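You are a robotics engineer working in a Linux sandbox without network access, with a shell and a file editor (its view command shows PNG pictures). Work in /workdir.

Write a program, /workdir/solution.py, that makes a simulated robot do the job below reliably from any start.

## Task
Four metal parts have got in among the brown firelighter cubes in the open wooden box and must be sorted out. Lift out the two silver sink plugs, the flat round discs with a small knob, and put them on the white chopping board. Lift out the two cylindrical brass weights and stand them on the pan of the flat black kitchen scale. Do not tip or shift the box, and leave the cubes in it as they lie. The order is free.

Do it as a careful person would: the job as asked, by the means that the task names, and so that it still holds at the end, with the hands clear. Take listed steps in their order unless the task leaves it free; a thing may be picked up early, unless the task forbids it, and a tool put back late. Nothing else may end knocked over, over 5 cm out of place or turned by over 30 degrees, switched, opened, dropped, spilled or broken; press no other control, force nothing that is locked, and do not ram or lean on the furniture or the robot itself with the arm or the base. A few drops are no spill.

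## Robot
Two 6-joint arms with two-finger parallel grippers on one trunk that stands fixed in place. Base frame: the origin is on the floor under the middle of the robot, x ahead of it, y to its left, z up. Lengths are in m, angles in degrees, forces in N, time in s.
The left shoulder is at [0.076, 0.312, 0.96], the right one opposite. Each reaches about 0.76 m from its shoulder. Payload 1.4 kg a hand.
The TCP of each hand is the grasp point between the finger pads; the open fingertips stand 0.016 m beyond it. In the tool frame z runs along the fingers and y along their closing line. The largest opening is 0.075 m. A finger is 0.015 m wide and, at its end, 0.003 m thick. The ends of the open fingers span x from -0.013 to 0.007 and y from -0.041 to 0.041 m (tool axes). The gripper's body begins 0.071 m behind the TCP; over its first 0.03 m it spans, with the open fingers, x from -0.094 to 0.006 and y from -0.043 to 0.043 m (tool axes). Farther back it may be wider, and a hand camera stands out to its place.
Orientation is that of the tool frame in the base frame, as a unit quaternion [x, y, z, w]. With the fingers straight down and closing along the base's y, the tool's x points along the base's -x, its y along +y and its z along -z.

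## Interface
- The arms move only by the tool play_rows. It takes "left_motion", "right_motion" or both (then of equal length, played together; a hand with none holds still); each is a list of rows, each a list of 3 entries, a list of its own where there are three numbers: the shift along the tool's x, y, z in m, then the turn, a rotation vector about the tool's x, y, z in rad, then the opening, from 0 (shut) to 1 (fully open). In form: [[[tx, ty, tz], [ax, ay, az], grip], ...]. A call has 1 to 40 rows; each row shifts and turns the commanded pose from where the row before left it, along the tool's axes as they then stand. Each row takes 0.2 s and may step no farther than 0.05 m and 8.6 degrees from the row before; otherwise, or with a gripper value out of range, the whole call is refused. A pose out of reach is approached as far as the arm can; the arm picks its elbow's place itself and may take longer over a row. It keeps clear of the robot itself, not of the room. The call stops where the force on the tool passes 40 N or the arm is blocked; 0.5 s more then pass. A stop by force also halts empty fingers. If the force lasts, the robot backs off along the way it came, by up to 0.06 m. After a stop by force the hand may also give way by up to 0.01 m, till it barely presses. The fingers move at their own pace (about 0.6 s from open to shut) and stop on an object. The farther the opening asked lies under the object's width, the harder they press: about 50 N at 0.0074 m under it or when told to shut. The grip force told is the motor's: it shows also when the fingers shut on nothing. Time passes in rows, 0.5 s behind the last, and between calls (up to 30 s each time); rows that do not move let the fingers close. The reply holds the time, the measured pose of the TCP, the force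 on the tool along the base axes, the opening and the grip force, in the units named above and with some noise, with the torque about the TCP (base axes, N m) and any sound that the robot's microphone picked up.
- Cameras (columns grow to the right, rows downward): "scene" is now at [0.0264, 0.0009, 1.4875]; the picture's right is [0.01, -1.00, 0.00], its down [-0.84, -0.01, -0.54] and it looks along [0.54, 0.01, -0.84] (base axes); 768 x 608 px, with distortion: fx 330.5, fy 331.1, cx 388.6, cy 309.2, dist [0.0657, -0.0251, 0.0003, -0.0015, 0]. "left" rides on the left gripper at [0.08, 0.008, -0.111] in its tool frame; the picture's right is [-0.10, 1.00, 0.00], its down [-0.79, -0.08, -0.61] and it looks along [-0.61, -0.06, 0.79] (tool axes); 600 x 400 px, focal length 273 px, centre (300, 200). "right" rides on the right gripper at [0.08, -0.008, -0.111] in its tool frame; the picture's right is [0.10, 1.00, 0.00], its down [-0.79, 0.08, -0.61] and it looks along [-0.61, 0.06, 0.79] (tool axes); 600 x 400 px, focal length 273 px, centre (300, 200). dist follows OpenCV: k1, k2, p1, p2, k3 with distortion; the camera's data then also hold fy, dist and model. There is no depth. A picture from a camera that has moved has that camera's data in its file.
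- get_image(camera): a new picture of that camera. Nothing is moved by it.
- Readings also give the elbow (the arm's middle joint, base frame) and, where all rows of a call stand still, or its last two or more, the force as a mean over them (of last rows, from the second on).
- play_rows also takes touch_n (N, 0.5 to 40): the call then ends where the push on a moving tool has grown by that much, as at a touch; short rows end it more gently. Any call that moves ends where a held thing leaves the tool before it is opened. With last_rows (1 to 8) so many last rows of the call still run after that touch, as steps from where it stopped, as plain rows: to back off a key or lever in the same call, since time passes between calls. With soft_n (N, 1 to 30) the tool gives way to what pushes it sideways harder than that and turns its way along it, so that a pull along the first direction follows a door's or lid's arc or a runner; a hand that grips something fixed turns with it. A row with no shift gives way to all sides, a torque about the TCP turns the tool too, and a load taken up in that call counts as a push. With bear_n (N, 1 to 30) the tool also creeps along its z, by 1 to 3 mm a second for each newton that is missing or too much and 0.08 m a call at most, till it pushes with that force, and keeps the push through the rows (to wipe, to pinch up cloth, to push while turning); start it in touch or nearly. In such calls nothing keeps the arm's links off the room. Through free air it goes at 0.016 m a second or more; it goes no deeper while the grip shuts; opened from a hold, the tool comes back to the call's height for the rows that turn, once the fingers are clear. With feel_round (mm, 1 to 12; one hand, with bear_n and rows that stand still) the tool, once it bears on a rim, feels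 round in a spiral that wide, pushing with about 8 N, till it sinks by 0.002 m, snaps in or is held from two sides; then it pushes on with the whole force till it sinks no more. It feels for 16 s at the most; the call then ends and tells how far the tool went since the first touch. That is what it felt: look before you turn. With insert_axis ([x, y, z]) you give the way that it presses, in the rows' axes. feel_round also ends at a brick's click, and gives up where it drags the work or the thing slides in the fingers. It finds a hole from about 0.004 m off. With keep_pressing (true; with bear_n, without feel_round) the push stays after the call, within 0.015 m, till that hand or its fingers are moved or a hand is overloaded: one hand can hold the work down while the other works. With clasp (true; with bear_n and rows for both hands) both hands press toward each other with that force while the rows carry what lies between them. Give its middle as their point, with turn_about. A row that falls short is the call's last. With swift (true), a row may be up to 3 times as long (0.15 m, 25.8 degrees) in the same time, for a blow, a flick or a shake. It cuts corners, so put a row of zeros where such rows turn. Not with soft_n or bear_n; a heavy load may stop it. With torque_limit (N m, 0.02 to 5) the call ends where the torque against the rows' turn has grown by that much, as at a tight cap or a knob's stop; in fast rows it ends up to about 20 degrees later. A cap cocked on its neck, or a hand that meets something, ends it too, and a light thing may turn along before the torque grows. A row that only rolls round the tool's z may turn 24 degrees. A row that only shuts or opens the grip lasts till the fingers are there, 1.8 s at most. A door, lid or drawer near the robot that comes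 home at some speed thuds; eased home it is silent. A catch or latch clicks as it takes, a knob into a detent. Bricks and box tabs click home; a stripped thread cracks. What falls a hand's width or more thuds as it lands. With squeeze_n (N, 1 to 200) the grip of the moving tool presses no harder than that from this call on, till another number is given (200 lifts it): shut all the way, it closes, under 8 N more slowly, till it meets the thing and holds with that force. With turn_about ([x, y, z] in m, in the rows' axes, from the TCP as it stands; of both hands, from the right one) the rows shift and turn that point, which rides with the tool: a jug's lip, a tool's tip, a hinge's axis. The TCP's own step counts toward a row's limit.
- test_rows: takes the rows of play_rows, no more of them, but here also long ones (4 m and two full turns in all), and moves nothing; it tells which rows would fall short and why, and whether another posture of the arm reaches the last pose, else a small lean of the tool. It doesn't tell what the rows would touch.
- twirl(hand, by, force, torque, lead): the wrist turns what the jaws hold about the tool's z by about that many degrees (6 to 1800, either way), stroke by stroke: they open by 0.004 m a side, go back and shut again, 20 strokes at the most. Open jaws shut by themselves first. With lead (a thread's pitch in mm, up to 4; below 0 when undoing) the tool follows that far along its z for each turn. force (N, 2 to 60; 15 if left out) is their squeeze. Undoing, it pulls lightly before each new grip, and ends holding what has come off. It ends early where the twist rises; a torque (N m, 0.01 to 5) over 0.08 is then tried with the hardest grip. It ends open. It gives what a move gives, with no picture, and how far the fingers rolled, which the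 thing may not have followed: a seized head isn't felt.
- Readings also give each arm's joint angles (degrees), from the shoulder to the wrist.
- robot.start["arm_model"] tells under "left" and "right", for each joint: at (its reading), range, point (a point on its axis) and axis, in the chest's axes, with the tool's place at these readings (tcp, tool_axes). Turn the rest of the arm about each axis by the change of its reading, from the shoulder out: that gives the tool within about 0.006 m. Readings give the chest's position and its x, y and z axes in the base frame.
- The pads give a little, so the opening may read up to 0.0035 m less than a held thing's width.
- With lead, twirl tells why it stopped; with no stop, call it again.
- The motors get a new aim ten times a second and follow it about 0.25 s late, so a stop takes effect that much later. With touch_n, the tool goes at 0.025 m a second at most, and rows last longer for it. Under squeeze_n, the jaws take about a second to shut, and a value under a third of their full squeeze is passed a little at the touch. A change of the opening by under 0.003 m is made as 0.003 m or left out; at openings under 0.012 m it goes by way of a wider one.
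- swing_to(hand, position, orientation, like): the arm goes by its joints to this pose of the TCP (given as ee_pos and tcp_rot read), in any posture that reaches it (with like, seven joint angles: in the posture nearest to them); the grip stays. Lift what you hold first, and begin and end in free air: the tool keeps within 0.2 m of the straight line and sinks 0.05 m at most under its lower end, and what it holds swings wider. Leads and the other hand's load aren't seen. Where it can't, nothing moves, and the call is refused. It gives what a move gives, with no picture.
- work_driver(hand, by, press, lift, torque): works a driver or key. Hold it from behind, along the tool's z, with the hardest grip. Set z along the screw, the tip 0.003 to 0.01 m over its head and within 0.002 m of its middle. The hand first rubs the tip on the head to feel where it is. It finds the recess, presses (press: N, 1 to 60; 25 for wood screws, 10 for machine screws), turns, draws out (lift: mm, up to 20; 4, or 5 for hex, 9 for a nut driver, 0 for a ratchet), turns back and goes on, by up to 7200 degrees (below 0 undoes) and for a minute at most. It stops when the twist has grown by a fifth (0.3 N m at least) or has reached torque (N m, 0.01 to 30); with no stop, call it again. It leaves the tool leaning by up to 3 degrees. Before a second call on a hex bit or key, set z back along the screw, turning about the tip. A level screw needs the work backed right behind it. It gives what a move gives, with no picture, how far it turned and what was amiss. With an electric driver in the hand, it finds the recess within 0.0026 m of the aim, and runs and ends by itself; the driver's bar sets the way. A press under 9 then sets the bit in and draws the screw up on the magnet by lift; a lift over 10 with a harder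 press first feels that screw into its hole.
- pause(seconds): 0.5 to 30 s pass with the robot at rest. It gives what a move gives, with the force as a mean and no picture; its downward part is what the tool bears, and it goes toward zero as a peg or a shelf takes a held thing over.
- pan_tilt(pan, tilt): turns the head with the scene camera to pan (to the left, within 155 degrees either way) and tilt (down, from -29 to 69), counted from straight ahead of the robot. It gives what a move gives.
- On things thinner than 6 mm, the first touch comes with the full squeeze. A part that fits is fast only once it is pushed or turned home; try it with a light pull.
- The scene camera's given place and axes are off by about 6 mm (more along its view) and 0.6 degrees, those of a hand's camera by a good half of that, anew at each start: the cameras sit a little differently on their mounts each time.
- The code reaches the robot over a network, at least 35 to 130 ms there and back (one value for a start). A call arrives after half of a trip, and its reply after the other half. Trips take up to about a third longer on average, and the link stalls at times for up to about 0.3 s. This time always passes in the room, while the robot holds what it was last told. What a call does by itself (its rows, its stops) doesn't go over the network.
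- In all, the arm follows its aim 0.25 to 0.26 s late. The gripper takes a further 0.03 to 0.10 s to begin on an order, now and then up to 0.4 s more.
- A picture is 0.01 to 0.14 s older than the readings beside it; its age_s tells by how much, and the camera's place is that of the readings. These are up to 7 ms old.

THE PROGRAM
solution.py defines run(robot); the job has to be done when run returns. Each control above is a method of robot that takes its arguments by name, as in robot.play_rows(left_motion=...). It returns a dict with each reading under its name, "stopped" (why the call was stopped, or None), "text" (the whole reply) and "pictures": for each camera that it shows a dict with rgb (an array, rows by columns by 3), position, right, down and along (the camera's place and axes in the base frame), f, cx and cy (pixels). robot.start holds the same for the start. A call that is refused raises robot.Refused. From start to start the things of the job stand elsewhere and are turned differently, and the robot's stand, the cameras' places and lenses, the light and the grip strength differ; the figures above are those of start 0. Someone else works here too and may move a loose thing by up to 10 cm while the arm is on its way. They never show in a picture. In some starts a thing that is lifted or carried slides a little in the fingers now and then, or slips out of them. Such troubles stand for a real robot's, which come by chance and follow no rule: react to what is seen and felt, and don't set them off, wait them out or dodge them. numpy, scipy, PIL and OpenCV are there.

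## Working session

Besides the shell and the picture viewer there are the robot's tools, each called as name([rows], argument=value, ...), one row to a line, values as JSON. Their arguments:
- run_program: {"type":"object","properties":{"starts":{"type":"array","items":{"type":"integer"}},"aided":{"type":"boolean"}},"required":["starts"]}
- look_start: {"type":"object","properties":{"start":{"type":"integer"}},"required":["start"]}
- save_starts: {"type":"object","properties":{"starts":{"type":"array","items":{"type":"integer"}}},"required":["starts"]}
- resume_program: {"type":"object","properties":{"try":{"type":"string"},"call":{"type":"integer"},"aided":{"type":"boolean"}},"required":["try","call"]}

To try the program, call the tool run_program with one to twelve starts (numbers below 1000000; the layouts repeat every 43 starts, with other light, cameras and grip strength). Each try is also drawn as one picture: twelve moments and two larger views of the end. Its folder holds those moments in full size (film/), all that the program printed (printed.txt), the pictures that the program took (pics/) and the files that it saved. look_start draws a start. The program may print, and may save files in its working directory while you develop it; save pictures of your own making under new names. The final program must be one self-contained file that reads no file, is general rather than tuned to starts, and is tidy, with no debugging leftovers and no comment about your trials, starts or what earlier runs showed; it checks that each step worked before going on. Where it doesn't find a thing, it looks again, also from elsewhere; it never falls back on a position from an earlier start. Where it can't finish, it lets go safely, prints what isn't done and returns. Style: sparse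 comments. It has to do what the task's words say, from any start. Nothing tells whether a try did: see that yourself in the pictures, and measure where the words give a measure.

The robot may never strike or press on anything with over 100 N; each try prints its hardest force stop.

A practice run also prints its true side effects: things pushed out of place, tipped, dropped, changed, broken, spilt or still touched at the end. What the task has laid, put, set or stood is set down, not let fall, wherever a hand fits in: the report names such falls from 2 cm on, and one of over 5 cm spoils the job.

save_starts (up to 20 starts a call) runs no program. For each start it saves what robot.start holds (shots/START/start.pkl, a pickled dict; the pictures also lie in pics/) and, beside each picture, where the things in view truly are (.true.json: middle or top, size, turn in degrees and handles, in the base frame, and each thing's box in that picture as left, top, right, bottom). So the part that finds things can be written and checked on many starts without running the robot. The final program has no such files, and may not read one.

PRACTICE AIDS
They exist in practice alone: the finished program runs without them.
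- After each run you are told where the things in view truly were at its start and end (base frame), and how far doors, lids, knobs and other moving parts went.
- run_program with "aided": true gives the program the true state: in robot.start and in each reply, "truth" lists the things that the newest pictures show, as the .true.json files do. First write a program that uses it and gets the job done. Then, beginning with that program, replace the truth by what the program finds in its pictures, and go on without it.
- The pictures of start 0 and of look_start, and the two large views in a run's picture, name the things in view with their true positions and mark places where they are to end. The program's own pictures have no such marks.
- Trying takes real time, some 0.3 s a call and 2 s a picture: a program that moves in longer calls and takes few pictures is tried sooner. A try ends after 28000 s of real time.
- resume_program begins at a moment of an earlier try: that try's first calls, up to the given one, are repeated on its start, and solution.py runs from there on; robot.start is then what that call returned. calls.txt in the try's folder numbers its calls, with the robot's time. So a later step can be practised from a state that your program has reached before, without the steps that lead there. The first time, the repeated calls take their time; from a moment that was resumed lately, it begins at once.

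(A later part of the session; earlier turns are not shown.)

run_program(starts=[25,22,44,45,46,47])

```text
start 25: the program ran to its end; ended at 570 s after 333 calls; force stops 0; side effects: none; picture: runs/026_start25/film.png
truly, at the start (base frame, m): plug middle [0.661, 0.138, 0.93], turned 45.0 degrees; chopping board top [0.505, -0.28, 0.919], turned -135.0 degrees; plug middle [0.551, -0.029, 0.93], turned 45.0 degrees; two hundred gram weight middle [0.585, 0.033, 0.94], turned 45.0 degrees; kitchen scale pan top [0.728, -0.093, 0.928], turned 135.0 degrees; hundred gram weight middle [0.627, 0.076, 0.935], turned 45.0 degrees; chopping board middle [0.505, -0.28, 0.914], turned -138.0 degrees; firelighter cube middle [0.553, 0.065, 0.926], turned 45.0 degrees; kindling box middle [0.606, 0.054, 0.945], turned 135.0 degrees; island chest top drawer middle [0.561, -0.16, 0.785], slid to 0.0 (shut 0.0, open 0.44); firelighter cube middle [0.659, 0.044, 0.926], turned 45.0 degrees; firelighter cube middle [0.709, 0.093, 0.926], turned 45.0 degrees; island chest second drawer middle [0.561, -0.16, 0.655], slid to 0.0 (shut 0.0, open 0.44)
truly, at the end (base frame, m): plug middle [0.472, -0.166, 0.932], turned 27.0 degrees; chopping board top [0.505, -0.28, 0.919], turned -136.0 degrees; plug middle [0.536, 0.002, 0.93], turned 45.0 degrees; two hundred gram weight middle [0.717, -0.123, 0.951], turned 67.0 degrees; kitchen scale pan top [0.728, -0.093, 0.928], turned 135.0 degrees; hundred gram weight middle [0.685, -0.096, 0.946], turned 40.0 degrees; chopping board middle [0.505, -0.28, 0.914], turned -139.0 degrees
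truly, parts that move: island chest top drawer slides from 0 (shut) to 440 (open) mm: 0 at the start, 0 to 0 on the way, 0 at the end; island chest second drawer slides from 0 (shut) to 440 (open) mm: 0 at the start, 0 to 0 on the way, 0 at the end; kitchen scale tare button slides from 0 (shut) to 2 (open) mm: -0 at the start, -0 to -0 on the way, -0 at the end; island chest third drawer slides from 0 (shut) to 440 (open) mm: 0 at the start, 0 to 0 on the way, 0 at the end
The plug has to be tried again: it is not in the fingers.
Not done: a plug is not on the board.

start 22: the program ran to its end; ended at 1001 s after 635 calls; force stops 0; side effects: none; picture: runs/026_start22/film.png
truly, at the start (base frame, m): plug middle [0.694, 0.194, 0.93], turned 45.0 degrees; chopping board top [0.605, -0.337, 0.919], turned -117.0 degrees; plug middle [0.583, 0.028, 0.93], turned 45.0 degrees; two hundred gram weight middle [0.617, 0.09, 0.94], turned 45.0 degrees; kitchen scale pan top [0.76, -0.036, 0.928], turned 135.0 degrees; hundred gram weight middle [0.66, 0.132, 0.935], turned 45.0 degrees; firelighter cube middle [0.585, 0.122, 0.926], turned 45.0 degrees; kindling box middle [0.639, 0.111, 0.945], turned 135.0 degrees; chopping board middle [0.605, -0.337, 0.914], turned -120.0 degrees; firelighter cube middle [0.692, 0.1, 0.926], turned 45.0 degrees; firelighter cube middle [0.741, 0.15, 0.926], turned 45.0 degrees; island chest top drawer middle [0.632, -0.231, 0.785], slid to 0.0 (shut 0.0, open 0.44); island chest second drawer middle [0.632, -0.231, 0.655], slid to 0.0 (shut 0.0, open 0.44)
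truly, at the end (base frame, m): plug middle [0.541, -0.233, 0.932], turned 11.0 degrees; chopping board top [0.605, -0.337, 0.919], turned -117.0 degrees; plug middle [0.486, -0.326, 0.932], turned 35.0 degrees; two hundred gram weight middle [0.739, -0.076, 0.951], turned 55.0 degrees; kitchen scale pan top [0.76, -0.036, 0.928], turned 135.0 degrees; hundred gram weight middle [0.711, -0.043, 0.946], turned 33.0 degrees; chopping board middle [0.605, -0.337, 0.914], turned -120.0 degrees
truly, parts that move: island chest top drawer slides from 0 (shut) to 440 (open) mm: 0 at the start, 0 to 0 on the way, 0 at the end; island chest second drawer slides from 0 (shut) to 440 (open) mm: 0 at the start, 0 to 0 on the way, 0 at the end; kitchen scale tare button slides from 0 (shut) to 2 (open) mm: -0 at the start, -0 to -0 on the way, -0 at the end; island chest third drawer slides from 0 (shut) to 440 (open) mm: 0 at the start, 0 to 0 on the way, 0 at the end
The large weight has to be tried again: it is not in the fingers.

start 44: the program ran to its end; ended at 411 s after 286 calls; force stops 0; side effects: none; picture: runs/026_start44/film.png
truly, at the start (base frame, m): plug middle [0.381, 0.228, 0.93], turned 90.0 degrees; chopping board top [0.49, -0.215, 0.919], turned -79.0 degrees; plug middle [0.421, 0.032, 0.93], turned 90.0 degrees; two hundred gram weight middle [0.401, 0.1, 0.94], turned 90.0 degrees; kitchen scale pan top [0.591, 0.112, 0.928], turned 180.0 degrees; hundred gram weight middle [0.401, 0.16, 0.935], turned 90.0 degrees; firelighter cube middle [0.446, 0.23, 0.926], turned 90.0 degrees; kindling box middle [0.401, 0.13, 0.945], turned -180.0 degrees; firelighter cube middle [0.446, 0.16, 0.926], turned 90.0 degrees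; firelighter cube middle [0.356, 0.1, 0.926], turned 90.0 degrees; kitchen scale tare button middle [0.536, 0.216, 0.929], slid to -0.0 (shut 0.0, open 0.002); kitchen scale middle [0.591, 0.13, 0.919], turned 180.0 degrees; chopping board middle [0.49, -0.215, 0.914], turned -82.0 degrees
truly, at the end (base frame, m): plug middle [0.377, -0.172, 0.932], turned 23.0 degrees; chopping board top [0.49, -0.215, 0.919], turned -79.0 degrees; plug middle [0.484, -0.159, 0.932], turned 45.0 degrees; two hundred gram weight middle [0.564, 0.081, 0.951], turned 96.0 degrees; kitchen scale pan top [0.591, 0.112, 0.928], turned -180.0 degrees; hundred gram weight middle [0.562, 0.142, 0.946], turned 96.0 degrees; firelighter cube middle [0.446, 0.23, 0.926], turned 90.0 degrees; chopping board middle [0.49, -0.215, 0.914], turned -82.0 degrees; firelighter cube middle [0.446, 0.16, 0.926], turned 90.0 degrees; kindling box middle [0.401, 0.13, 0.945], turned 180.0 degrees; kitchen scale tare button middle [0.536, 0.216, 0.929], slid to -0.0 (shut 0.0, open 0.002); firelighter cube middle [0.356, 0.1, 0.926], turned 90.0 degrees
truly, parts that move: kitchen scale tare button slides from 0 (shut) to 2 (open) mm: -0 at the start, -0 to -0 on the way, -0 at the end; island chest top drawer slides from 0 (shut) to 440 (open) mm: 0 at the start, 0 to 0 on the way, 0 at the end; island chest second drawer slides from 0 (shut) to 440 (open) mm: 0 at the start, 0 to 0 on the way, 0 at the end

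start 45: the program ran to its end; ended at 559 s after 408 calls; force stops 0; side effects: none; picture: runs/026_start45/film.png
truly, at the start (base frame, m): plug middle [0.47, 0.302, 0.93], turned 90.0 degrees; chopping board top [0.695, -0.116, 0.919], turned 82.0 degrees; plug middle [0.51, 0.106, 0.93], turned 90.0 degrees; two hundred gram weight middle [0.49, 0.174, 0.94], turned 90.0 degrees; kitchen scale pan top [0.68, 0.186, 0.928], turned -180.0 degrees; hundred gram weight middle [0.49, 0.234, 0.935], turned 90.0 degrees; firelighter cube middle [0.535, 0.304, 0.926], turned 90.0 degrees; island chest top drawer middle [0.61, -0.116, 0.785], slid to 0.0 (shut 0.0, open 0.44); kindling box middle [0.49, 0.204, 0.945], turned -180.0 degrees; firelighter cube middle [0.535, 0.234, 0.926], turned 90.0 degrees; chopping board middle [0.695, -0.116, 0.914], turned 79.0 degrees; island chest second drawer middle [0.61, -0.116, 0.655], slid to 0.0 (shut 0.0, open 0.44); kitchen scale tare button middle [0.625, 0.29, 0.929], slid to -0.0 (shut 0.0, open 0.002)
truly, at the end (base frame, m): plug middle [0.581, -0.148, 0.932], turned 28.0 degrees; chopping board top [0.695, -0.116, 0.919], turned 82.0 degrees; plug middle [0.601, -0.04, 0.932], turned 93.0 degrees; two hundred gram weight middle [0.64, 0.155, 0.951], turned 85.0 degrees; kitchen scale pan top [0.68, 0.186, 0.928], turned -180.0 degrees; hundred gram weight middle [0.653, 0.2, 0.946], turned 81.0 degrees; firelighter cube middle [0.535, 0.304, 0.926], turned 90.0 degrees; kindling box middle [0.49, 0.204, 0.945], turned -180.0 degrees; firelighter cube middle [0.535, 0.234, 0.926], turned 90.0 degrees; kitchen scale tare button middle [0.625, 0.29, 0.929], slid to -0.0 (shut 0.0,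 open 0.002)
truly, parts that move: island chest top drawer slides from 0 (shut) to 440 (open) mm: 0 at the start, 0 to 0 on the way, 0 at the end; island chest second drawer slides from 0 (shut) to 440 (open) mm: 0 at the start, 0 to 0 on the way, 0 at the end; kitchen scale tare button slides from 0 (shut) to 2 (open) mm: -0 at the start, -0 to -0 on the way, -0 at the end
The plug has to be tried again: the left arm stopped: stopped in row 2 (left hand): the held thing left the tool; the commanded pose is now the measured one.

start 46: the program ran to its end; ended at 397 s after 272 calls; force stops 0; side effects: none; picture: runs/026_start46/film.png
truly, at the start (base frame, m): plug middle [0.47, 0.27, 0.93], turned 90.0 degrees; chopping board top [0.684, -0.257, 0.919], turned -179.0 degrees; plug middle [0.51, 0.074, 0.93], turned 90.0 degrees; two hundred gram weight middle [0.49, 0.142, 0.94], turned 90.0 degrees; kitchen scale pan top [0.68, 0.154, 0.928], turned -180.0 degrees; hundred gram weight middle [0.49, 0.202, 0.935], turned 90.0 degrees; kindling box middle [0.49, 0.172, 0.945], turned -180.0 degrees; firelighter cube middle [0.535, 0.272, 0.926], turned 90.0 degrees; firelighter cube middle [0.535, 0.202, 0.926], turned 90.0 degrees; kitchen scale tare button middle [0.625, 0.258, 0.929], slid to -0.0 (shut 0.0, open 0.002); kitchen scale middle [0.68, 0.172, 0.919], turned -180.0 degrees
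truly, at the end (base frame, m): plug middle [0.479, 0.214, 0.93], turned 90.0 degrees; chopping board top [0.684, -0.257, 0.919], turned -179.0 degrees; plug middle [0.62, -0.354, 0.932], turned -5.0 degrees; two hundred gram weight middle [0.654, 0.123, 0.951], turned 78.0 degrees; kitchen scale pan top [0.68, 0.154, 0.928], turned -180.0 degrees; hundred gram weight middle [0.652, 0.183, 0.946], turned 84.0 degrees; firelighter cube middle [0.535, 0.272, 0.926], turned 90.0 degrees; kindling box middle [0.49, 0.172, 0.945], turned -180.0 degrees; firelighter cube middle [0.445, 0.142, 0.926], turned 90.0 degrees; firelighter cube middle [0.535, 0.202, 0.926], turned 90.0 degrees; kitchen scale tare button middle [0.625, 0.258, 0.929], slid to -0.0 (shut 0.0, open 0.002)
truly, parts that move: kitchen scale tare button slides from 0 (shut) to 2 (open) mm: -0 at the start, -0 to -0 on the way, -0 at the end; island chest top drawer slides from 0 (shut) to 440 (open) mm: 0 at the start, 0 to 0 on the way, 0 at the end
The plug has to be tried again: it is not in the fingers.
Not done: a plug is not on the board.

start 47: the program ran to its end; ended at 502 s after 358 calls; force stops 0; side effects: none; picture: runs/026_start47/film.png
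truly, at the start (base frame, m): plug middle [0.47, 0.224, 0.93], turned 90.0 degrees; chopping board top [0.72, -0.266, 0.919], turned 28.0 degrees; plug middle [0.51, 0.028, 0.93], turned 90.0 degrees; two hundred gram weight middle [0.49, 0.096, 0.94], turned 90.0 degrees; kitchen scale pan top [0.68, 0.108, 0.928], turned -180.0 degrees; hundred gram weight middle [0.49, 0.156, 0.935], turned 90.0 degrees; firelighter cube middle [0.535, 0.226, 0.926], turned 90.0 degrees; firelighter cube middle [0.445, 0.096, 0.926], turned 90.0 degrees; kindling box middle [0.49, 0.126, 0.945], turned -180.0 degrees; firelighter cube middle [0.535, 0.156, 0.926], turned 90.0 degrees; kitchen scale tare button middle [0.625, 0.212, 0.929], slid to -0.0 (shut 0.0, open 0.002); kitchen scale middle [0.68, 0.126, 0.919], turned -180.0 degrees
truly, at the end (base frame, m): plug middle [0.698, -0.333, 0.932], turned 58.0 degrees; chopping board top [0.72, -0.266, 0.919], turned 28.0 degrees; plug middle [0.653, -0.233, 0.932], turned 108.0 degrees; two hundred gram weight middle [0.652, 0.076, 0.951], turned 71.0 degrees; kitchen scale pan top [0.68, 0.108, 0.928], turned -180.0 degrees; hundred gram weight middle [0.651, 0.138, 0.946], turned 79.0 degrees; firelighter cube middle [0.535, 0.226, 0.926], turned 90.0 degrees; kindling box middle [0.49, 0.126, 0.945], turned -180.0 degrees; firelighter cube middle [0.535, 0.156, 0.926], turned 90.0 degrees; firelighter cube middle [0.445, 0.096, 0.926], turned 90.0 degrees; kitchen scale tare button middle [0.625, 0.212, 0.929], slid to -0.0 (shut 0.0, open 0.002)
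truly, parts that move: kitchen scale tare button slides from 0 (shut) to 2 (open) mm: -0 at the start, -0 to -0 on the way, -0 at the end; island chest top drawer slides from 0 (shut) to 440 (open) mm: 0 at the start, 0 to 0 on the way, 0 at the end
Not done: a plug is not on the board.
```

```bash
cd /workdir; cat src/b_see.py src/c_parts.py; cat dev/lg.sh dev/t20.py dev/t21.py
```

```text
# ---------------------------------------------------------------- pictures

def sample(image, pixels):
    shape = pixels.shape[:-1]
    n = int(np.prod(shape))
    table = np.zeros((n // 1024 * 1024 + 1024, 2), np.float32)
    table[:n] = pixels.reshape(-1, 2).clip(-9, 9999)
    values = cv2.remap(image, table.reshape(-1, 1024, 2), None, cv2.INTER_LINEAR)
    return values.reshape((-1,) + image.shape[2:])[:n].reshape(shape + image.shape[2:])


def blur(image, sigma):
    return cv2.GaussianBlur(image, (0, 0), sigma)


class View:
    """An undistorted picture and its camera's pose."""

    def __init__(self, picture):
        self.rgb = picture["rgb"].astype(np.float32)
        self.eye = np.array(picture["position"], float)
        u, _, vt = np.linalg.svd(np.array([picture[k] for k in ("right", "down", "along")], float).T)
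        self.axes = u @ vt
        self.f, self.centre = picture["f"], np.array([picture["cx"], picture["cy"]], float)
        if "dist" in picture:
            ideal = np.array([[self.f, 0, self.centre[0]], [0, self.f, self.centre[1]], [0, 0, 1]])
            real = ideal.copy()
            real[1, 1] = picture.get("fy", self.f)
            maps = cv2.initUndistortRectifyMap(real, np.array(picture["dist"], float), None, ideal,
                                               self.rgb.shape[1::-1], cv2.CV_32FC1)
            self.rgb = cv2.remap(self.rgb, *maps, cv2.INTER_CUBIC).clip(0, 255)
        self.free = np.zeros(self.rgb.shape[:2], np.float32)
        self.free[2:-2, 2:-2] = 1
        r, g, b = cv2.split(blur(self.rgb, 0.8))
        self.wood = np.clip((r - b - 10) / (0.25 * r + 12), 0, 1) * np.clip((r - g) / (0.08 * r + 3), 0, 1)
        self.light = np.log(blur(self.rgb, 0.6).mean(2) + 10)
        deep = blur(np.log((r + 8) / (b + 8)), 2)
        self.depth_of_colour = deep - np.median(np.r_[deep[self.wood > 0.9], 1]).astype(np.float32)
        self.tensors, self.fitted = {}, False

    def pixels(self, points):
        v = (points - self.eye) @ self.axes
        return self.centre + self.f * v[..., :2] / np.maximum(v[..., 2:], 1e-3)

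    def normals(self, points, along):
        u = self.pixels(points)
        t = unit(self.pixels(points + 1e-4 * along) - u)
        return u, np.stack([-t[..., 1], t[..., 0]], -1)


# ---------------------------------------------------------------- box, board and scale

def search(feature, score, period):
    """Best Frame for a score made of a feature's means over rectangles, seen from above."""
    middle, yaws = np.array([0.6, 0.0]), np.arange(0, period, 4) * DEG
    for step, reach, slack in ((0.005, 0.9, 0.65), (0.0015, 0.27, 0.015)):
        g = np.arange(-round(reach / step), round(reach / step) + 1) * step
        plane = grid(g, g).reshape(len(g), len(g), 2)
        above = feature(middle + plane)
        allowed = (np.linalg.norm(plane, axis=2) < slack)
        best = (-np.inf, None)
        for yaw in yaws:
            turn = cv2.getRotationMatrix2D((len(g) // 2, len(g) // 2), -yaw / DEG, 1)
            turned = cv2.warpAffine(above, turn, above.shape[:2])

            def mean(x, y, hx, hy):
                size = (2 * int(hy / step) + 1, 2 * int(hx / step) + 1)
                return np.roll(cv2.blur(turned, size), (-round(x / step), -round(y / step)), (0, 1))

            xy = middle + plane @ rz(yaw)[:2, :2].T
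            values = np.where(allowed & (np.abs(xy[..., 0] - 0.6) < 0.35), score(mean), -np.inf)
            k = np.unravel_index(values.argmax(), values.shape)
            if values[k] > best[0]:
                best = (values[k], Frame(xy[k], yaw, values[k]))
        if best[1] is None:
            break
        middle, yaws = best[1].origin[:2], best[1].yaw + np.arange(-3, 3.1, 0.75) * DEG
    return best


def at_height(view, image, xy, z):
    return sample(image, view.pixels(np.dstack([xy, np.full(xy.shape[:2], z)])))


def side_steps(mean, half, band):
    """How much a feature rises into a rectangle across each of its sides."""
    hx, hy = half
    return np.array([mean(s * (hx - band), 0, band, hy) - mean(s * (hx + band), 0, band, hy) for s in (-1, 1)]
                    + [mean(0, s * (hy - band), hx, band) - mean(0, s * (hy + band), hx, band) for s in (-1, 1)])


def find_box(view, camera_spread):
    """The box, and the turn and shift of the camera that its known shape asks for."""
    def feature(xy):
        return np.minimum(at_height(view, view.wood, xy, RIM), at_height(view, view.wood, xy, COUNTER))

    value, box = search(feature, lambda mean: mean(0, 0, *BOX) + side_steps(mean, BOX, 0.01).mean(0), 180)
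    if value < 1.0:
        return None, None
    pivot = box.origin + RIM * UP
    A = np.eye(6)
    A[3:, :3] = np.cross(np.eye(3), pivot - view.eye).T
    box_spread = np.diag(np.array([1e-4, 1e-4, 5 * DEG, 0.03, 0.03, 1e-4]) ** 2)
    spread = A @ camera_spread @ A.T + box_spread
    x, _, share, _ = fit_box(view, box, pivot, spread, (6, 4, 3, 3))
    print("box", round(float(value), 2), round(share, 2))  # DEV
    if share < 0.65:
        return None, None
    y = np.linalg.solve(spread, x)
    moved = box_spread @ y
    return Frame(pivot - moved[3:], box.yaw - moved[2], share), camera_spread @ A.T @ y


def find_board(view):
    white = np.log(blur(view.rgb, 0.7).min(2) + 25)

    def score(mean):
        steps = np.clip(side_steps(mean, BOARD, 0.008), -1, 1.5)
        return steps.mean(0) + steps.min(0) + mean(0, 0, *BOARD) - np.log(255)

    value, board = search(lambda xy: at_height(view, white, xy, BOARD_TOP), score, 180)
    print("board", round(float(value), 2))  # DEV
    return board if value > 0.3 else None


def find_scale(view):
    pale = np.log(blur(view.rgb, 0.6)[..., 1:].min(2) + 20)

    def score(mean):
        pan = mean(*PAN_MIDDLE[:2], 0.04, 0.06)
        around = [mean(0, -0.062, 0.032, 0.007), mean(0, -0.106, 0.032, 0.004),
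                  mean(0.039, -0.0855, 0.005, 0.013), mean(-0.039, -0.0855, 0.005, 0.013)]
        display = mean(0, -0.0855, 0.031, 0.013) - np.maximum(np.max(around, 0), pan)
        beside = np.maximum(mean(0, 0.077, 0.03, 0.005), mean(0, 0.103, 0.03, 0.005))
        logo = mean(0, 0.09, 0.022, 0.004) - np.maximum(beside, pan)
        return np.minimum(display, 2 * logo) + 0.5 * (display + logo)

    value, scale = search(lambda xy: at_height(view, pale, xy, SCALE_TOP), score, 360)
    print("scale", round(float(value), 2))  # DEV
    return scale if value > 0.7 else None


FOOT, SKYLINE, LIP, CORNER = range(4)


def box_edges(box, eye):
    """Points on the box's visible rounded edges, with directions, wood sides and kinds."""
    eye, half, radius = box.local(eye), np.array([0.0746, 0.15]), 0.0028
    rows = []

    def add(a, za, b, zb, inward, kind):
        a, b = np.r_[a, za], np.r_[b, zb]
        n = round(np.linalg.norm(b - a) / 0.005)
        side = unit(np.cross(b - a, a - eye))
        side *= np.sign(side @ inward)
        points = a + (b - a) * np.linspace(0.08, 0.92, n)[:, None] - radius * side
        rows.append(np.hstack([points, np.tile(np.r_[unit(b - a), side, kind], (n, 1))]))

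    corners = np.array([[1, 1], [-1, 1], [-1, -1], [1, -1]])
    faces = (corners + np.roll(corners, -1, 0)) / 2
    beyond = faces @ eye[:2] - np.abs(faces) @ BOX
    outer, inner = half - radius, half - 0.0074 + radius
    low, high = COUNTER + radius - 0.0004, RIM - radius + 0.0003
    for i, face in enumerate(faces):
        a, b = corners[i], corners[(i + 1) % 4]
        if beyond[i] > 0:
            add(a * outer, low, b * outer, low, np.r_[-face, 1], FOOT)
        else:
            add(a * outer, high, b * outer, high, np.r_[-face, -1], SKYLINE)
        if beyond[i] > -WALL:
            add(a * inner, high, b * inner, high, np.r_[face, -1], LIP)
        if (beyond[i] > 0) != (beyond[i - 1] > 0):
            add(a * outer, COUNTER, a * outer, RIM, np.r_[-a, 0], CORNER)
    e = np.vstack(rows)
    return box.world(e[:, :3]), e[:, 3:6] @ box.axes.T, e[:, 6:9] @ box.axes.T, e[:, 9]


def edges_in_view(view, box):
    points, along, inward, kinds = box_edges(box, view.eye)
    u, n = view.normals(points, along)
    n *= np.sign(((view.pixels(points + 1e-4 * inward) - u) * n).sum(1))[:, None]
    ahead = (points - view.eye) @ view.axes[:, 2] > 0.03
    return points[ahead], u[ahead], n[ahead], kinds[ahead]


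def measure_edges(view, u, n, kinds, reach):
    """Offset along each normal to the likeliest box edge, and the trust in it."""
    s = np.arange(-reach - 4, reach + 4.01, 0.5)
    t = np.stack([-n[:, 1], n[:, 0]], 1)
    pixels = u[:, None, None] + s[:, None, None] * n[:, None, None] + np.array([[-2], [0], [2]]) * t[:, None, None]
    wood, colour, light, free = (sample(im, pixels).mean(2) for im in (view.wood, view.rgb, view.light, view.free))
    k = np.arange(8, len(s) - 8)

    def band(profile, first, last):
        return np.mean([profile[:, k + m] for m in range(first, last + 1)], 0)

    slope = np.linalg.norm(colour[:, 2:] - colour[:, :-2], axis=2)
    sharp = np.sqrt(slope[:, k - 1] / (np.linalg.norm(colour[:, k], axis=2) + 40))
    into_wood = np.clip(band(wood, 3, 8) - band(wood, -8, -3), 0, 1)
    onto_lip = np.clip(2 * (band(light, 2, 4) - band(light, -4, -2)), 0, 1) * band(wood, 2, 5)
    value = np.where((kinds == LIP)[:, None], onto_lip, into_wood) * sharp
    value *= (band(free, -7, 7) > 0.99) * np.exp(-0.5 * (s[k] / reach) ** 2)
    window = k[value.argmax(1)][:, None] + np.arange(-4, 5)
    peak = np.take_along_axis(slope, window - 1, 1)
    peak = np.clip(peak - 0.5 * peak.max(1, keepdims=True), 0, None) + 1e-9
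    top = value.max(1)
    return (s[window] * peak).sum(1) / peak.sum(1), np.clip(top / 0.15, 0, 1) * (top > 0.03)


def likely_turns(view, box, count):
    """Turns of the camera that lay the box's outline on the wood in the picture."""
    _, u, n, kinds = edges_in_view(view, box)
    u, n = u[kinds != LIP], n[kinds != LIP]
    rays = np.c_[(u - view.centre) / view.f, np.ones(len(u))]
    angles = np.arange(-8, 8.1, 0.8)
    turns = grid(angles, angles, np.arange(-6, 7, 3)) * DEG
    v = np.einsum("kji,nj->kni", Rotation.from_rotvec(turns).as_matrix(), rays)
    u = view.centre + view.f * v[..., :2] / v[..., 2:]
    wood = blur(view.wood, 2)
    free = sample(view.free, u + 5 * n) * sample(view.free, u - 5 * n)
    value = ((sample(wood, u + 5 * n) - sample(wood, u - 5 * n) - 0.1) * free).sum(1)
    for _ in range(count):
        best = turns[value.argmax()]
        value[np.linalg.norm(turns - best, axis=1) < 2.9 * DEG] = -np.inf
        yield view.axes @ best


def fit_box(view, box, pivot, spread, reaches, start=np.zeros(6)):
    """Turn about the pivot and shift that fit the camera to the box; the view is left as it was.

    Also gives the fit's information matrix, and the share and number of edge points that agree.
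    """
    eye, axes, prior, x = view.eye, view.axes, np.linalg.inv(spread), start

    def place():
        view.axes, view.eye = rot(x[:3]) @ axes, pivot + rot(x[:3]) @ (eye - pivot) + x[3:]

    for reach in reaches:
        place()
        points, u, n, kinds = edges_in_view(view, box)
        offset, trust = measure_edges(view, u, n, kinds, reach)
        target, seen = u + offset[:, None] * n, sample(view.free, u) > 0.99
        for _ in range(5):
            place()
            u = view.pixels(points)
            miss = ((target - u) * n).sum(1)
            depth = np.maximum((points - view.eye) @ view.axes[:, 2:], 0.02)
            g = np.c_[view.f * n, -((u - view.centre) * n).sum(1)] / depth @ view.axes.T
            J = -np.c_[np.cross(points - pivot - x[3:], g), g]
            weight = trust * np.where(kinds == FOOT, 0.4, 1) / (1 + (miss / (0.2 * reach)) ** 2) ** 2 / 4
            information = J.T @ (weight[:, None] * J)
            x = x + np.linalg.solve(information + prior, J.T @ (weight * miss) - prior @ x)
    view.eye, view.axes = eye, axes
    agreeing = ((np.abs(miss) < 1.3) & (trust > 0.1)).sum()
    return x, information, agreeing / max(1, seen.sum()), agreeing


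# ---------------------------------------------------------------- fingers and parts

FINGER_OUTLINE = np.array([[7.5, 41.2, 11], [7.5, 42, 1], [7.5, 44.3, -9], [7.5, 50, -25.5], [7.5, 59, -45.7],
                           [0.5, 37.5, 13], [-5.5, 37.5, 10], [-11, 37.5, 5.8], [-26, 37.5, -15]]) / 1000
FINGER_HULL = np.array([[7, -3, 20], [7, 8, 20], [-12, -3, 20], [-12, 8, 20],
                        [8, 36, -60], [8, -3, -60], [-80, -4, -60], [-80, 36, -60]]) / 1000
HAND_FOCAL, HAND_CENTRE, WIDEST = 272.9, np.array([300.0, 200.0]), 0.075


def hand_pixels(hand, points):
    eye, axes = camera_mount(hand)
    v = (points - eye) @ axes
    return HAND_CENTRE + HAND_FOCAL * v[..., :2] / np.maximum(v[..., 2:], 1e-3)


def free_of_fingers(hand, width):
    free = np.zeros((400, 600), np.float32)
    free[2:275, 2:-2] = 1
    for s in (-1, 1):
        u = hand_pixels(hand, (FINGER_HULL + [0, width / 2, 0]) * [1, s, 1])
        cv2.fillConvexPoly(free, cv2.convexHull(u.round().astype(np.int32)), 0)
    return free


def fit_mount(hand, views):
    """How far the camera sits from its given place, from the outline of the open fingers."""
    slopes = []
    for view in views:
        grey = np.sqrt(blur(view.rgb.mean(2), 0.8) + 5)
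        slopes.append(np.dstack([cv2.Sobel(grey, -1, 1, 0), cv2.Sobel(grey, -1, 0, 1)]) / 8)
    pieces = []
    for s in (-1, 1):
        for i in (0, 1, 2, 3, 5, 6, 7):
            a, b = FINGER_OUTLINE[i:i + 2] * [1, s, 1]
            t = hand_pixels(hand, b) - hand_pixels(hand, a)
            n = max(3, int(np.linalg.norm(t) / 3))
            outward = unit(np.array([t[1], -t[0]])) * np.sign(t[1]) * s * (1 if i < 4 else -1)
            rises = [slope @ outward.astype(np.float32) for slope in slopes]
            response = np.mean([np.tanh(np.maximum(r, -0.4 * r) / 0.8) for r in rises], 0)
            pieces.append((a + (b - a) * ((np.arange(n) + 0.5) / n)[:, None], response))
    shift = np.zeros(3)
    for span, n in (((0.009, 0.009, 0.024), 19), ((0.001, 0.001, 0.003), 9)):
        shifts = shift + grid(*[np.linspace(-a, a, n) for a in span]) @ camera_mount(hand)[1].T
        value = sum(sample(r, hand_pixels(hand, p - shifts[:, None])).sum(1) for p, r in pieces)
        shift = shifts[value.argmax()]
    print("mount", hand, (shift * 1000).round(1), round(value.max() / sum(len(p) for p, _ in pieces), 2))  # DEV
    return shift


def in_sight(box, eye, points, margin=0.0):
    """Whether the box's walls leave the points open to the eye."""
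    eye, points = box.local(eye), box.local(points)
    rise = np.maximum(eye[..., 2:] - points[..., 2:], 1e-6)
    at_rim = points + (eye - points) * np.clip((RIM - points[..., 2:]) / rise, 0, 1)
    inside = outside(points, BOX) < 0
    clear = np.all([outside(points + (at_rim - points) * t, BOX) > margin for t in (0.33, 0.67, 1)], 0)
    return np.where(inside, outside(at_rim, BOX - WALL) < -margin, clear)


def axes_along(axis, toward):
    """Right-handed axes whose z is the axis and whose x leans the given way."""
    x = unit(toward - axis * (toward * axis).sum(-1, keepdims=True))
    return np.stack([x, np.cross(axis, x), np.broadcast_to(axis, x.shape)], -1)


def depth_of(kind, axis):
    """How far a part reaches below the middle of its foot."""
    sin = np.sqrt(np.maximum(1 - axis[..., 2] ** 2, 0))
    return np.max([r * sin - z * axis[..., 2] for r, *ends in kind.profile for z in ends], 0)


@lru_cache
def outline_of(kind):
    """A part's edge points and their directions, x toward the eye, and which show from each elevation."""
    rows = []
    for i, (radius, low, high) in enumerate(kind.profile):
        count = 0 if i == 1 else 10 + int(420 * radius)
        for a in (np.arange(count) + 0.5) * 2 * np.pi / max(count, 1):
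            for z, s in ((low, -1), (high, 1)):
                faint = s * (np.cos(a) > 0 and high - low < 0.01)
                rows.append([radius * np.cos(a), radius * np.sin(a), z, -np.sin(a), np.cos(a), 0, faint])
        for z in np.arange(low + 0.002, high - 0.001, 0.004):
            rows += [[0, s * radius, z, 0, 0, 1, 0] for s in (-1, 1)]
    rows, rays = np.array(rows), ry(np.arange(90, -91, -5) * DEG)[:, :, 0]
    points = rows[:, None, :3] + rays[:, None, None] * np.arange(0.001, 0.08, 0.001)[:, None]
    r, z = np.hypot(points[..., 0], points[..., 1]), points[..., 2]
    hidden = np.any([(r < radius - 2e-4) & (z > low + 2e-4) & (z < high - 2e-4) for radius, low, high in kind.profile], (0, 3))
    shows = ~hidden & (rows[:, 6] * rays[:, 2:] <= 0)
    return rows[:, :3], rows[:, 3:6], shows / shows.sum(1, keepdims=True)


def edge_tensor(view, sigma):
    if sigma not in view.tensors:
        colour = np.log(blur(view.rgb, 0.6) + 14)
        gx, gy = (cv2.Sobel(colour, -1, *d) / 8 for d in ((1, 0), (0, 1)))
        view.tensors[sigma] = blur(np.dstack([(gx * gx).sum(2), (gx * gy).sum(2), (gy * gy).sum(2)]), sigma)
    return view.tensors[sigma]


def evidence(view, box, kind, feet, axis, sigma):
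    """Summed agreement of the picture with a part in each pose, and the weight of what shows."""
    offsets, directions, shows = outline_of(kind)
    ray = unit(view.eye - feet)
    axes = np.swapaxes(axes_along(axis, ray), 1, 2)
    points, directions = feet[:, None] + offsets @ axes, directions @ axes
    u, n = view.normals(points, directions)
    xx, xy, yy = np.moveaxis(sample(edge_tensor(view, sigma), u), -1, 0)
    across = np.maximum(xx * n[..., 0] ** 2 + 2 * xy * n[..., 0] * n[..., 1] + yy * n[..., 1] ** 2, 0)
    across, along = np.sqrt(across), np.sqrt(np.maximum(xx + yy - across, 0))
    elevation = np.arcsin((ray * axis).sum(1).clip(-1, 1))
    weight = shows[np.round(elevation / (5 * DEG)).astype(int) + 18] * sample(view.free, u)
    weight *= in_sight(box, view.eye, points, 0.002) * np.sqrt(1.001 - (directions @ ray[..., None])[..., 0] ** 2)
    weight *= np.minimum(1, 0.2 / np.linalg.norm(view.eye - feet, axis=1))[:, None]
    votes = weight * (across - along) / (across + along + 0.03)
    one_sided = np.abs((votes * (n @ [1, 1j]) ** 2).sum(1))
    total, weight = votes.sum(1) - 0.7 * one_sided, weight.sum(1)
    if kind is not PLUG:  # brass is of a deeper colour than the box, the cubes of a paler one
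        body = feet + axis * kind.shoulder / 2
        paler = np.clip(0.1 - sample(view.depth_of_colour, view.pixels(body)), 0, 0.4)
        total -= 0.25 * weight * paler * (outside(box.local(body), BOX) < 0)
    return total, weight


def match(views, box, kind, feet, axis=UP, sigma=0.7):
    values = []
    for rows in np.array_split(np.c_[feet, np.broadcast_to(axis, feet.shape)], len(feet) // 500 + 1):
        total, weight = sum((np.array(evidence(view, box, kind, rows[:, :3], rows[:, 3:], sigma)) for view in views),
                            np.zeros((2, len(rows))))
        values.append(total / (weight + 0.2 + 0.08 * len(views)))
    return np.concatenate(values)


def find_upright(views, box, kind, feet):
    value = match(views, box, kind, feet)
    g = np.arange(-4, 5) * 0.0005
    feet = feet[value.argmax()] + grid(g, g, [0])
    value = match(views, box, kind, feet)
    return value.max(), feet[value.argmax()], UP


def find_fallen(views, box, kind, places):
    """The best pose of a part that lies anyhow above one of the places."""
    rng, n, rests = np.random.default_rng(0), 6000 + 8 * len(places), np.array(kind.rests) * DEG
    tilts = np.where(rng.random(n) < 0.6, rng.choice(rests[1:], n), np.arccos(rng.uniform(-1, 1, n)))
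    axis = (rz(rng.uniform(0, 2 * np.pi, n)) @ ry(tilts))[:, :, 2]
    poses = np.c_[places[rng.integers(len(places), size=n)], rng.exponential(0.003, n), axis]
    for keep, sigma, spread in ((1000, 2.5, 1), (500, 2.5, 1), (250, 1.6, 0.7), (120, 1.6, 0.5),
                                (60, 0.7, 0.4), (30, 0.7, 0.3), (15, 0.7, 0.15), (1, 0.7, 0)):
        poses[:, 3], poses[:, 4:] = poses[:, 3].clip(0, 0.03), unit(poses[:, 4:])
        lift, axis = poses[:, 3], poses[:, 4:]
        feet = poses[:, :3] - axis * [1, 1, 0] * kind.height / 2 + (lift + depth_of(kind, axis))[:, None] * UP
        odd = np.abs(np.arccos(axis[:, 2:]) - rests).min(1) / (20 * DEG) + lift / 0.015
        value = match(views, box, kind, feet, axis, sigma) - 0.04 * np.minimum(odd, 1)
        best = np.argsort(-value)[:keep]
        noise = rng.normal(0, spread, (6 * keep, 7)) * [0.003, 0.003, 0, 0.003, 0.15, 0.15, 0.15]
        poses = np.vstack([poses[best], np.tile(poses[best], (6, 1)) + noise])
    return value[best[0]], feet[best[0]], axis[best[0]]


def changed_places(before, after):
    """Places on the counter where two pictures of a resting camera differ most."""
    change = np.abs(np.log(blur(after.rgb, 1) + 20) - np.log(blur(before.rgb, 1) + 20)).max(2)
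    _, _, _, middles = cv2.connectedComponentsWithStats((blur(np.minimum(change, 0.6), 2.5) > 0.38).astype(np.uint8))
    rays = np.c_[(middles[1:] - after.centre) / after.f, np.ones(len(middles) - 1)] @ after.axes.T
    return after.eye + rays * (COUNTER + 0.02 - after.eye[2]) / np.minimum(rays[:, 2:], -0.01)


#!/bin/bash
grep -v '^look\|^mount\|^box\|^board\|^scale' /workdir/runs/$1/log.txt | cut -c1-${2:-130}
from lib import *
from layouts import layout
class Fake:
    start={h+k:v for h in SIDE for k,v in (('_tcp_rot',[0,1,0,0]),('_ee_pos',[.3,.3*SIDE[h],1.03]),('_width',.075))}
def scene(i):
    d,t=layout(i); a=d['pan'][1]*DEG; o=d['pan'][0]-rz(a)[:2,:2]@[-.19,.018]; s=Scene()
    s.box=Frame(o,a); s.scale=Frame(s.box.world(np.array([-.19,0,0])),a); s.board=Frame(d['board_top'][0],(d['board_top'][1]-3)*DEG)
    for p,xy in zip(s.parts,((.02,-.098),(-.02,.098),(0,.03),(0,-.03))): p.foot=s.box.world(np.r_[xy,FLOOR]); p.axis=UP; p.seen=True
    s.stands=[(p.foot,p.kind) for p in s.parts]
    return s
arms=[Arm(Fake,h) for h in SIDE]
if __name__=='__main__':
  for i in map(int,sys.argv[1:]):
    s=scene(i); t0=time.time(); line=f'{i:2d}'
    for p,n in zip(s.parts,('p1','p2','H','L')):
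        line+=f' |{n}'
        for a in arms:
            g=p.kind.grips[0]
            picks=s.ways(a,p,g,p.foot[None],np.zeros(1)); puts=s.ways(a,p,g,*s.goal_spots(p.kind))
            c,pi,pu=best_pair(p.kind,picks,puts)
            if np.isfinite(c): line+=f' {a.hand[0]}{c:.1f}({pi.tilt/DEG:.0f}/{pu.tilt/DEG:.0f} {pi.gap*1000:.0f}/{pu.gap*1000:.0f})'
            else: line+=f' {a.hand[0]}-{"P" if picks else ""}{"U" if puts else ""}'
    print(line,round(time.time()-t0,1),flush=True)
from t20 import *
for i in map(int,sys.argv[1:]):
    s=scene(i); t0=time.time(); line=f'{i:2d}'
    for k,n in zip((1,2,3,0),('p2','H','L','p1')):
        p=s.parts[k]; line+=f' |{n}'
        for leg in range(2):
            c,pi,spot=s.plan(arms,p)
            if pi is None: line+=' ---'; break
            spots=s.goal_spots(p.kind) if spot is None else (spot[None],0)
            pu=min(s.ways(pi.arm,p,pi.grip,*spots,pi.tilt),key=lambda w:w.cost+lean_cost(p.kind,pi.tilt,w))
            line+=f' {pi.arm.hand[0]}{p.kind.grips.index(pi.grip)}:{c:.1f}({pi.tilt/DEG:.0f}/{pu.tilt/DEG:.0f} {pi.gap*1000:.0f}/{pu.gap*1000:.0f})'
            pass
            p.foot=pu.foot
            if spot is None: break
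            line+=str((s.box.local(spot)[:2]*100).round().astype(int))
    print(line,round(time.time()-t0,1),flush=True)
```

```bash
cd /workdir; for s in 25 46 47; do echo == $s; dev/lg.sh 026_start$s; done
```

```text
== 25
dev changes []
found plug 6 0.23 [-18.7  98.  917. ]
found plug 6 0.15 [ 20.4 -95.6 917. ]
found fallen 0.14 [ 19.7 -97.8 916.3] [-0.06 -0.04  1.  ]
found large weight 6 0.26 [-7.00e-01  2.93e+01  9.17e+02]
found small weight 6 0.17 [ -0.  -29.3 917. ]
found fallen 0.12 [-32.  -96.9 928.9] [ 0.81 -0.58 -0.01]
found plug 1 0.23 [-18.  98. 917.]
pick plug right (0.018, 0.02, 0) 28 10.9 11 [-0.5  0.5  0. ]
grip [ 0.8 -1.2  0.4] 0.0 [ 0.3  0.1 -1. ]
The plug has to be tried again: it is not in the fingers.
dev changes [[24.0, 81.0], [7.0, 84.0]]
found plug 1 0.06 [-13.   93.8 917. ]
found plug 3 0.05 [-14.1  97.7 917. ]
found fallen 0.17 [  9.4  89.1 943.4] [ 0.36 -0.5  -0.78]
found small weight 1 0.17 [  1.4 -27.9 917. ]
pick small weight left (0.0145, 0.024, 0) 40 13.3 11 [-2. -0.  0.]
grip [ 0.7  0.2 -1.2] 0.0231 [ 0.7 -0.4 -1.1]
put left 40 13.5 11 [ 0.471 -0.112  0.919]
touch [ 1.8 -1.8  1.8] 7.7
dev changes [[4.0, -23.0], [-31.0, 207.0]]
found small weight 1 0.29 [-33.5 207.9 919. ]
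found small weight 1 0.25 [-34.6 206.1 919. ]
pick small weight right (0.0145, 0.024, 0) 50 12.9 10 [2.  0.5 0. ]
grip [0.2 0.  0.9] 0.0231 [0.3 0.  0.5]
put right 50 13.9 10 [ 0.678 -0.089  0.928]
touch [ 0.9 -0.1  1.2] 6.9
dev changes [[-169.0, 43.0], [-31.0, 207.0]]
found small weight 1 0.24 [-159.4   50.1  928. ]
found large weight 1 0.2 [3.00e-01 3.11e+01 9.17e+02]
pick large weight right (0.044, 0.0196, 4) 54 9.5 11 [-2.  -0.5  0. ]
grip [-0.2 -0.2 -1. ] 0.0196 [-0.2 -0.8 -0.7]
put right 58 13.2 10 [ 0.709 -0.122  0.928]
touch [ 2.3  0.5 -6. ] 5.4
dev changes [[-221.0, 33.0], [5.0, 35.0]]
found large weight 1 0.23 [-201.2   45.   928. ]
found plug 1 0.21 [ 19.6 -93.5 917. ]
pick plug left (0.018, 0.02, 0) 38 9.5 11 [-1. -2.  0.]
grip [ 1.2 -0.4  2. ] 0.0202 [1.7 0.3 2. ]
put left 42 38.0 11 [ 0.467 -0.158  0.919]
touch [ 1.2 -4.  17.3] 25.4
dev changes [[24.0, -120.0], [23.0, -73.0], [-49.0, 254.0]]
found plug 1 0.29 [-58.4 250.6 919. ]
Not done: a plug is not on the board.
== 46
dev changes []
found plug 6 0.25 [ 19. -98. 917.]
found plug 6 0.23 [-20.   98.5 917. ]
found large weight 6 0.28 [ -0.  -29.5 917. ]
found small weight 6 0.22 [  0.   29.5 917. ]
found small weight 1 0.2 [ -1.   29.5 917. ]
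pick small weight left (0.0145, 0.024, 0) 38 12.9 11 [-1. -0.  0.]
grip [-0.5  0.2 -0.2] 0.0232 [-0.   0.2 -0.5]
put left 38 24.1 10 [0.635 0.179 0.928]
touch [ 2.4 -0.3  0.9] 5.2
dev changes [[169.0, 13.0], [-11.0, 28.0]]
found small weight 1 0.12 [160.4  10.7 928. ]
found small weight 3 0.19 [159.9  12.7 928. ]
found large weight 1 0.23 [ -1. -27. 917.]
pick large weight left (0.016, 0.031, 0) 40 11.4 11 [-1.   2.5  0. ]
grip [-0.  -0.6 -0. ] 0.0298 [-0.3 -0.2 -1.4]
put left 42 15.6 10 [0.635 0.119 0.928]
touch [ 3.5 -1.3 -0.8] 11.1
dev changes [[174.0, -47.0], [-6.0, -31.0]]
found large weight 1 0.26 [162.6 -50.8 928. ]
found plug 1 0.21 [ 17.5 -98.  917. ]
pick plug right (0.018, 0.02, 0) 30 10.4 11 [-1.5 -0.   0. ]
grip [0.5 0.3 1. ] 0.0203 [1.  0.6 0.8]
put right 30 40.7 11 [ 0.606 -0.361  0.919]
touch [ 1.  -0.4  2.7] 7.6
dev changes [[113.0, -517.0], [12.0, -114.0]]
found plug 1 0.16 [ 122.7 -529.2  919. ]
found plug 1 0.2 [-18.5  98.  917. ]
pick plug left (0.018, 0.02, 0) 24 11.6 11 [ 1.5 -0.5  0. ]
grip [-0.3  0.  -1.1] 0.0 [-1.   0.5 -1.3]
The plug has to be tried again: it is not in the fingers.
dev changes [[-19.0, 58.0]]
found plug 1 0.11 [-11.6 114.  917. ]
found plug 3 0.11 [ -3.5 112.1 917. ]
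found fallen 0.16 [-34.8 107.1 943.5] [ 0.25  0.49 -0.83]
Not done: a plug is not on the board.
== 47
dev changes []
found plug 6 0.19 [ 18.  -97.5 917. ]
found plug 6 0.18 [-20.5  97.  917. ]
found large weight 6 0.24 [ -0.  -28.5 917. ]
found small weight 6 0.18 [ -1.   30.5 917. ]
found small weight 1 0.18 [  2.   27.5 917. ]
pick small weight left (0.0145, 0.024, 0) 40 13.6 11 [ 3. -3.  0.]
grip [-0.5  0.  -0. ] 0.0232 [-0.7  0.1 -0.2]
put left 42 19.4 10 [0.638 0.132 0.928]
touch [ 4.8 -0.2  4.2] 15.3
dev changes [[167.0, 12.0], [-10.0, 30.0]]
found small weight 1 0.12 [158.6  14.4 928. ]
found small weight 3 0.18 [158.6  11.9 928. ]
found plug 1 0.24 [ 17.5 -98.  917. ]
pick plug right (0.018, 0.02, 0) 40 11.7 11 [-0.5 -0.5  0. ]
grip [0.1 0.1 0.5] 0.0192 [-0.2 -1.2  0.4]
put right 40 36.5 10 [ 0.64  -0.244  0.919]
touch [ 1.2 -0.4 -0.4] 4.9
dev changes [[147.0, -354.0], [10.0, -114.0]]
found plug 1 0.16 [ 168.7 -357.2  919. ]
found large weight 1 0.22 [ -1. -30. 917.]
pick large weight left (0.016, 0.031, 0) 42 10.0 11 [-1.  -1.5  0. ]
grip [-0.1  0.5 -0.1] 0.0297 [ 0.   0.6 -0.1]
put left 46 14.2 10 [0.639 0.072 0.928]
touch [ 3.  -0.7  2.5] 9.6
dev changes [[174.0, -49.0], [-6.0, -27.0]]
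found large weight 1 0.16 [160.1 -49.6 928. ]
found plug 1 0.18 [-21.5  99.5 917. ]
pick plug left (0.018, 0.02, 0) 24 10.2 11 [-1.   2.5  0. ]
grip [-0.2  0.9  1.3] 0.0192 [0.7 0.1 1.4]
put left 24 10.7 11 [0.5   0.021 0.917]
touch [0.4 0.8 2.7] 13.3
dev changes [[9.0, -115.0], [-15.0, 88.0]]
found plug 1 0.27 [ 20.  -98.5 917. ]
found plug 1 0.21 [ 17.  -99.5 917. ]
pick plug right (0.018, 0.02, 0) 44 9.7 11 [-3. -1.  0.]
grip [ 0.4 -0.4  0.4] 0.0198 [ 0.3 -0.8  0.3]
put right 44 34.7 11 [ 0.687 -0.344  0.919]
touch [ 0.5 -1.3  0.3] 6.9
dev changes [[191.0, -451.0], [10.0, -115.0]]
found plug 1 0.12 [ 207.7 -457.   919. ]
found plug 3 0.15 [ 204.2 -457.4  919. ]
found fallen 0.21 [ 176.4 -462.2  944.9] [ 0.11 -0.03 -0.99]
Not done: a plug is not on the board.
```

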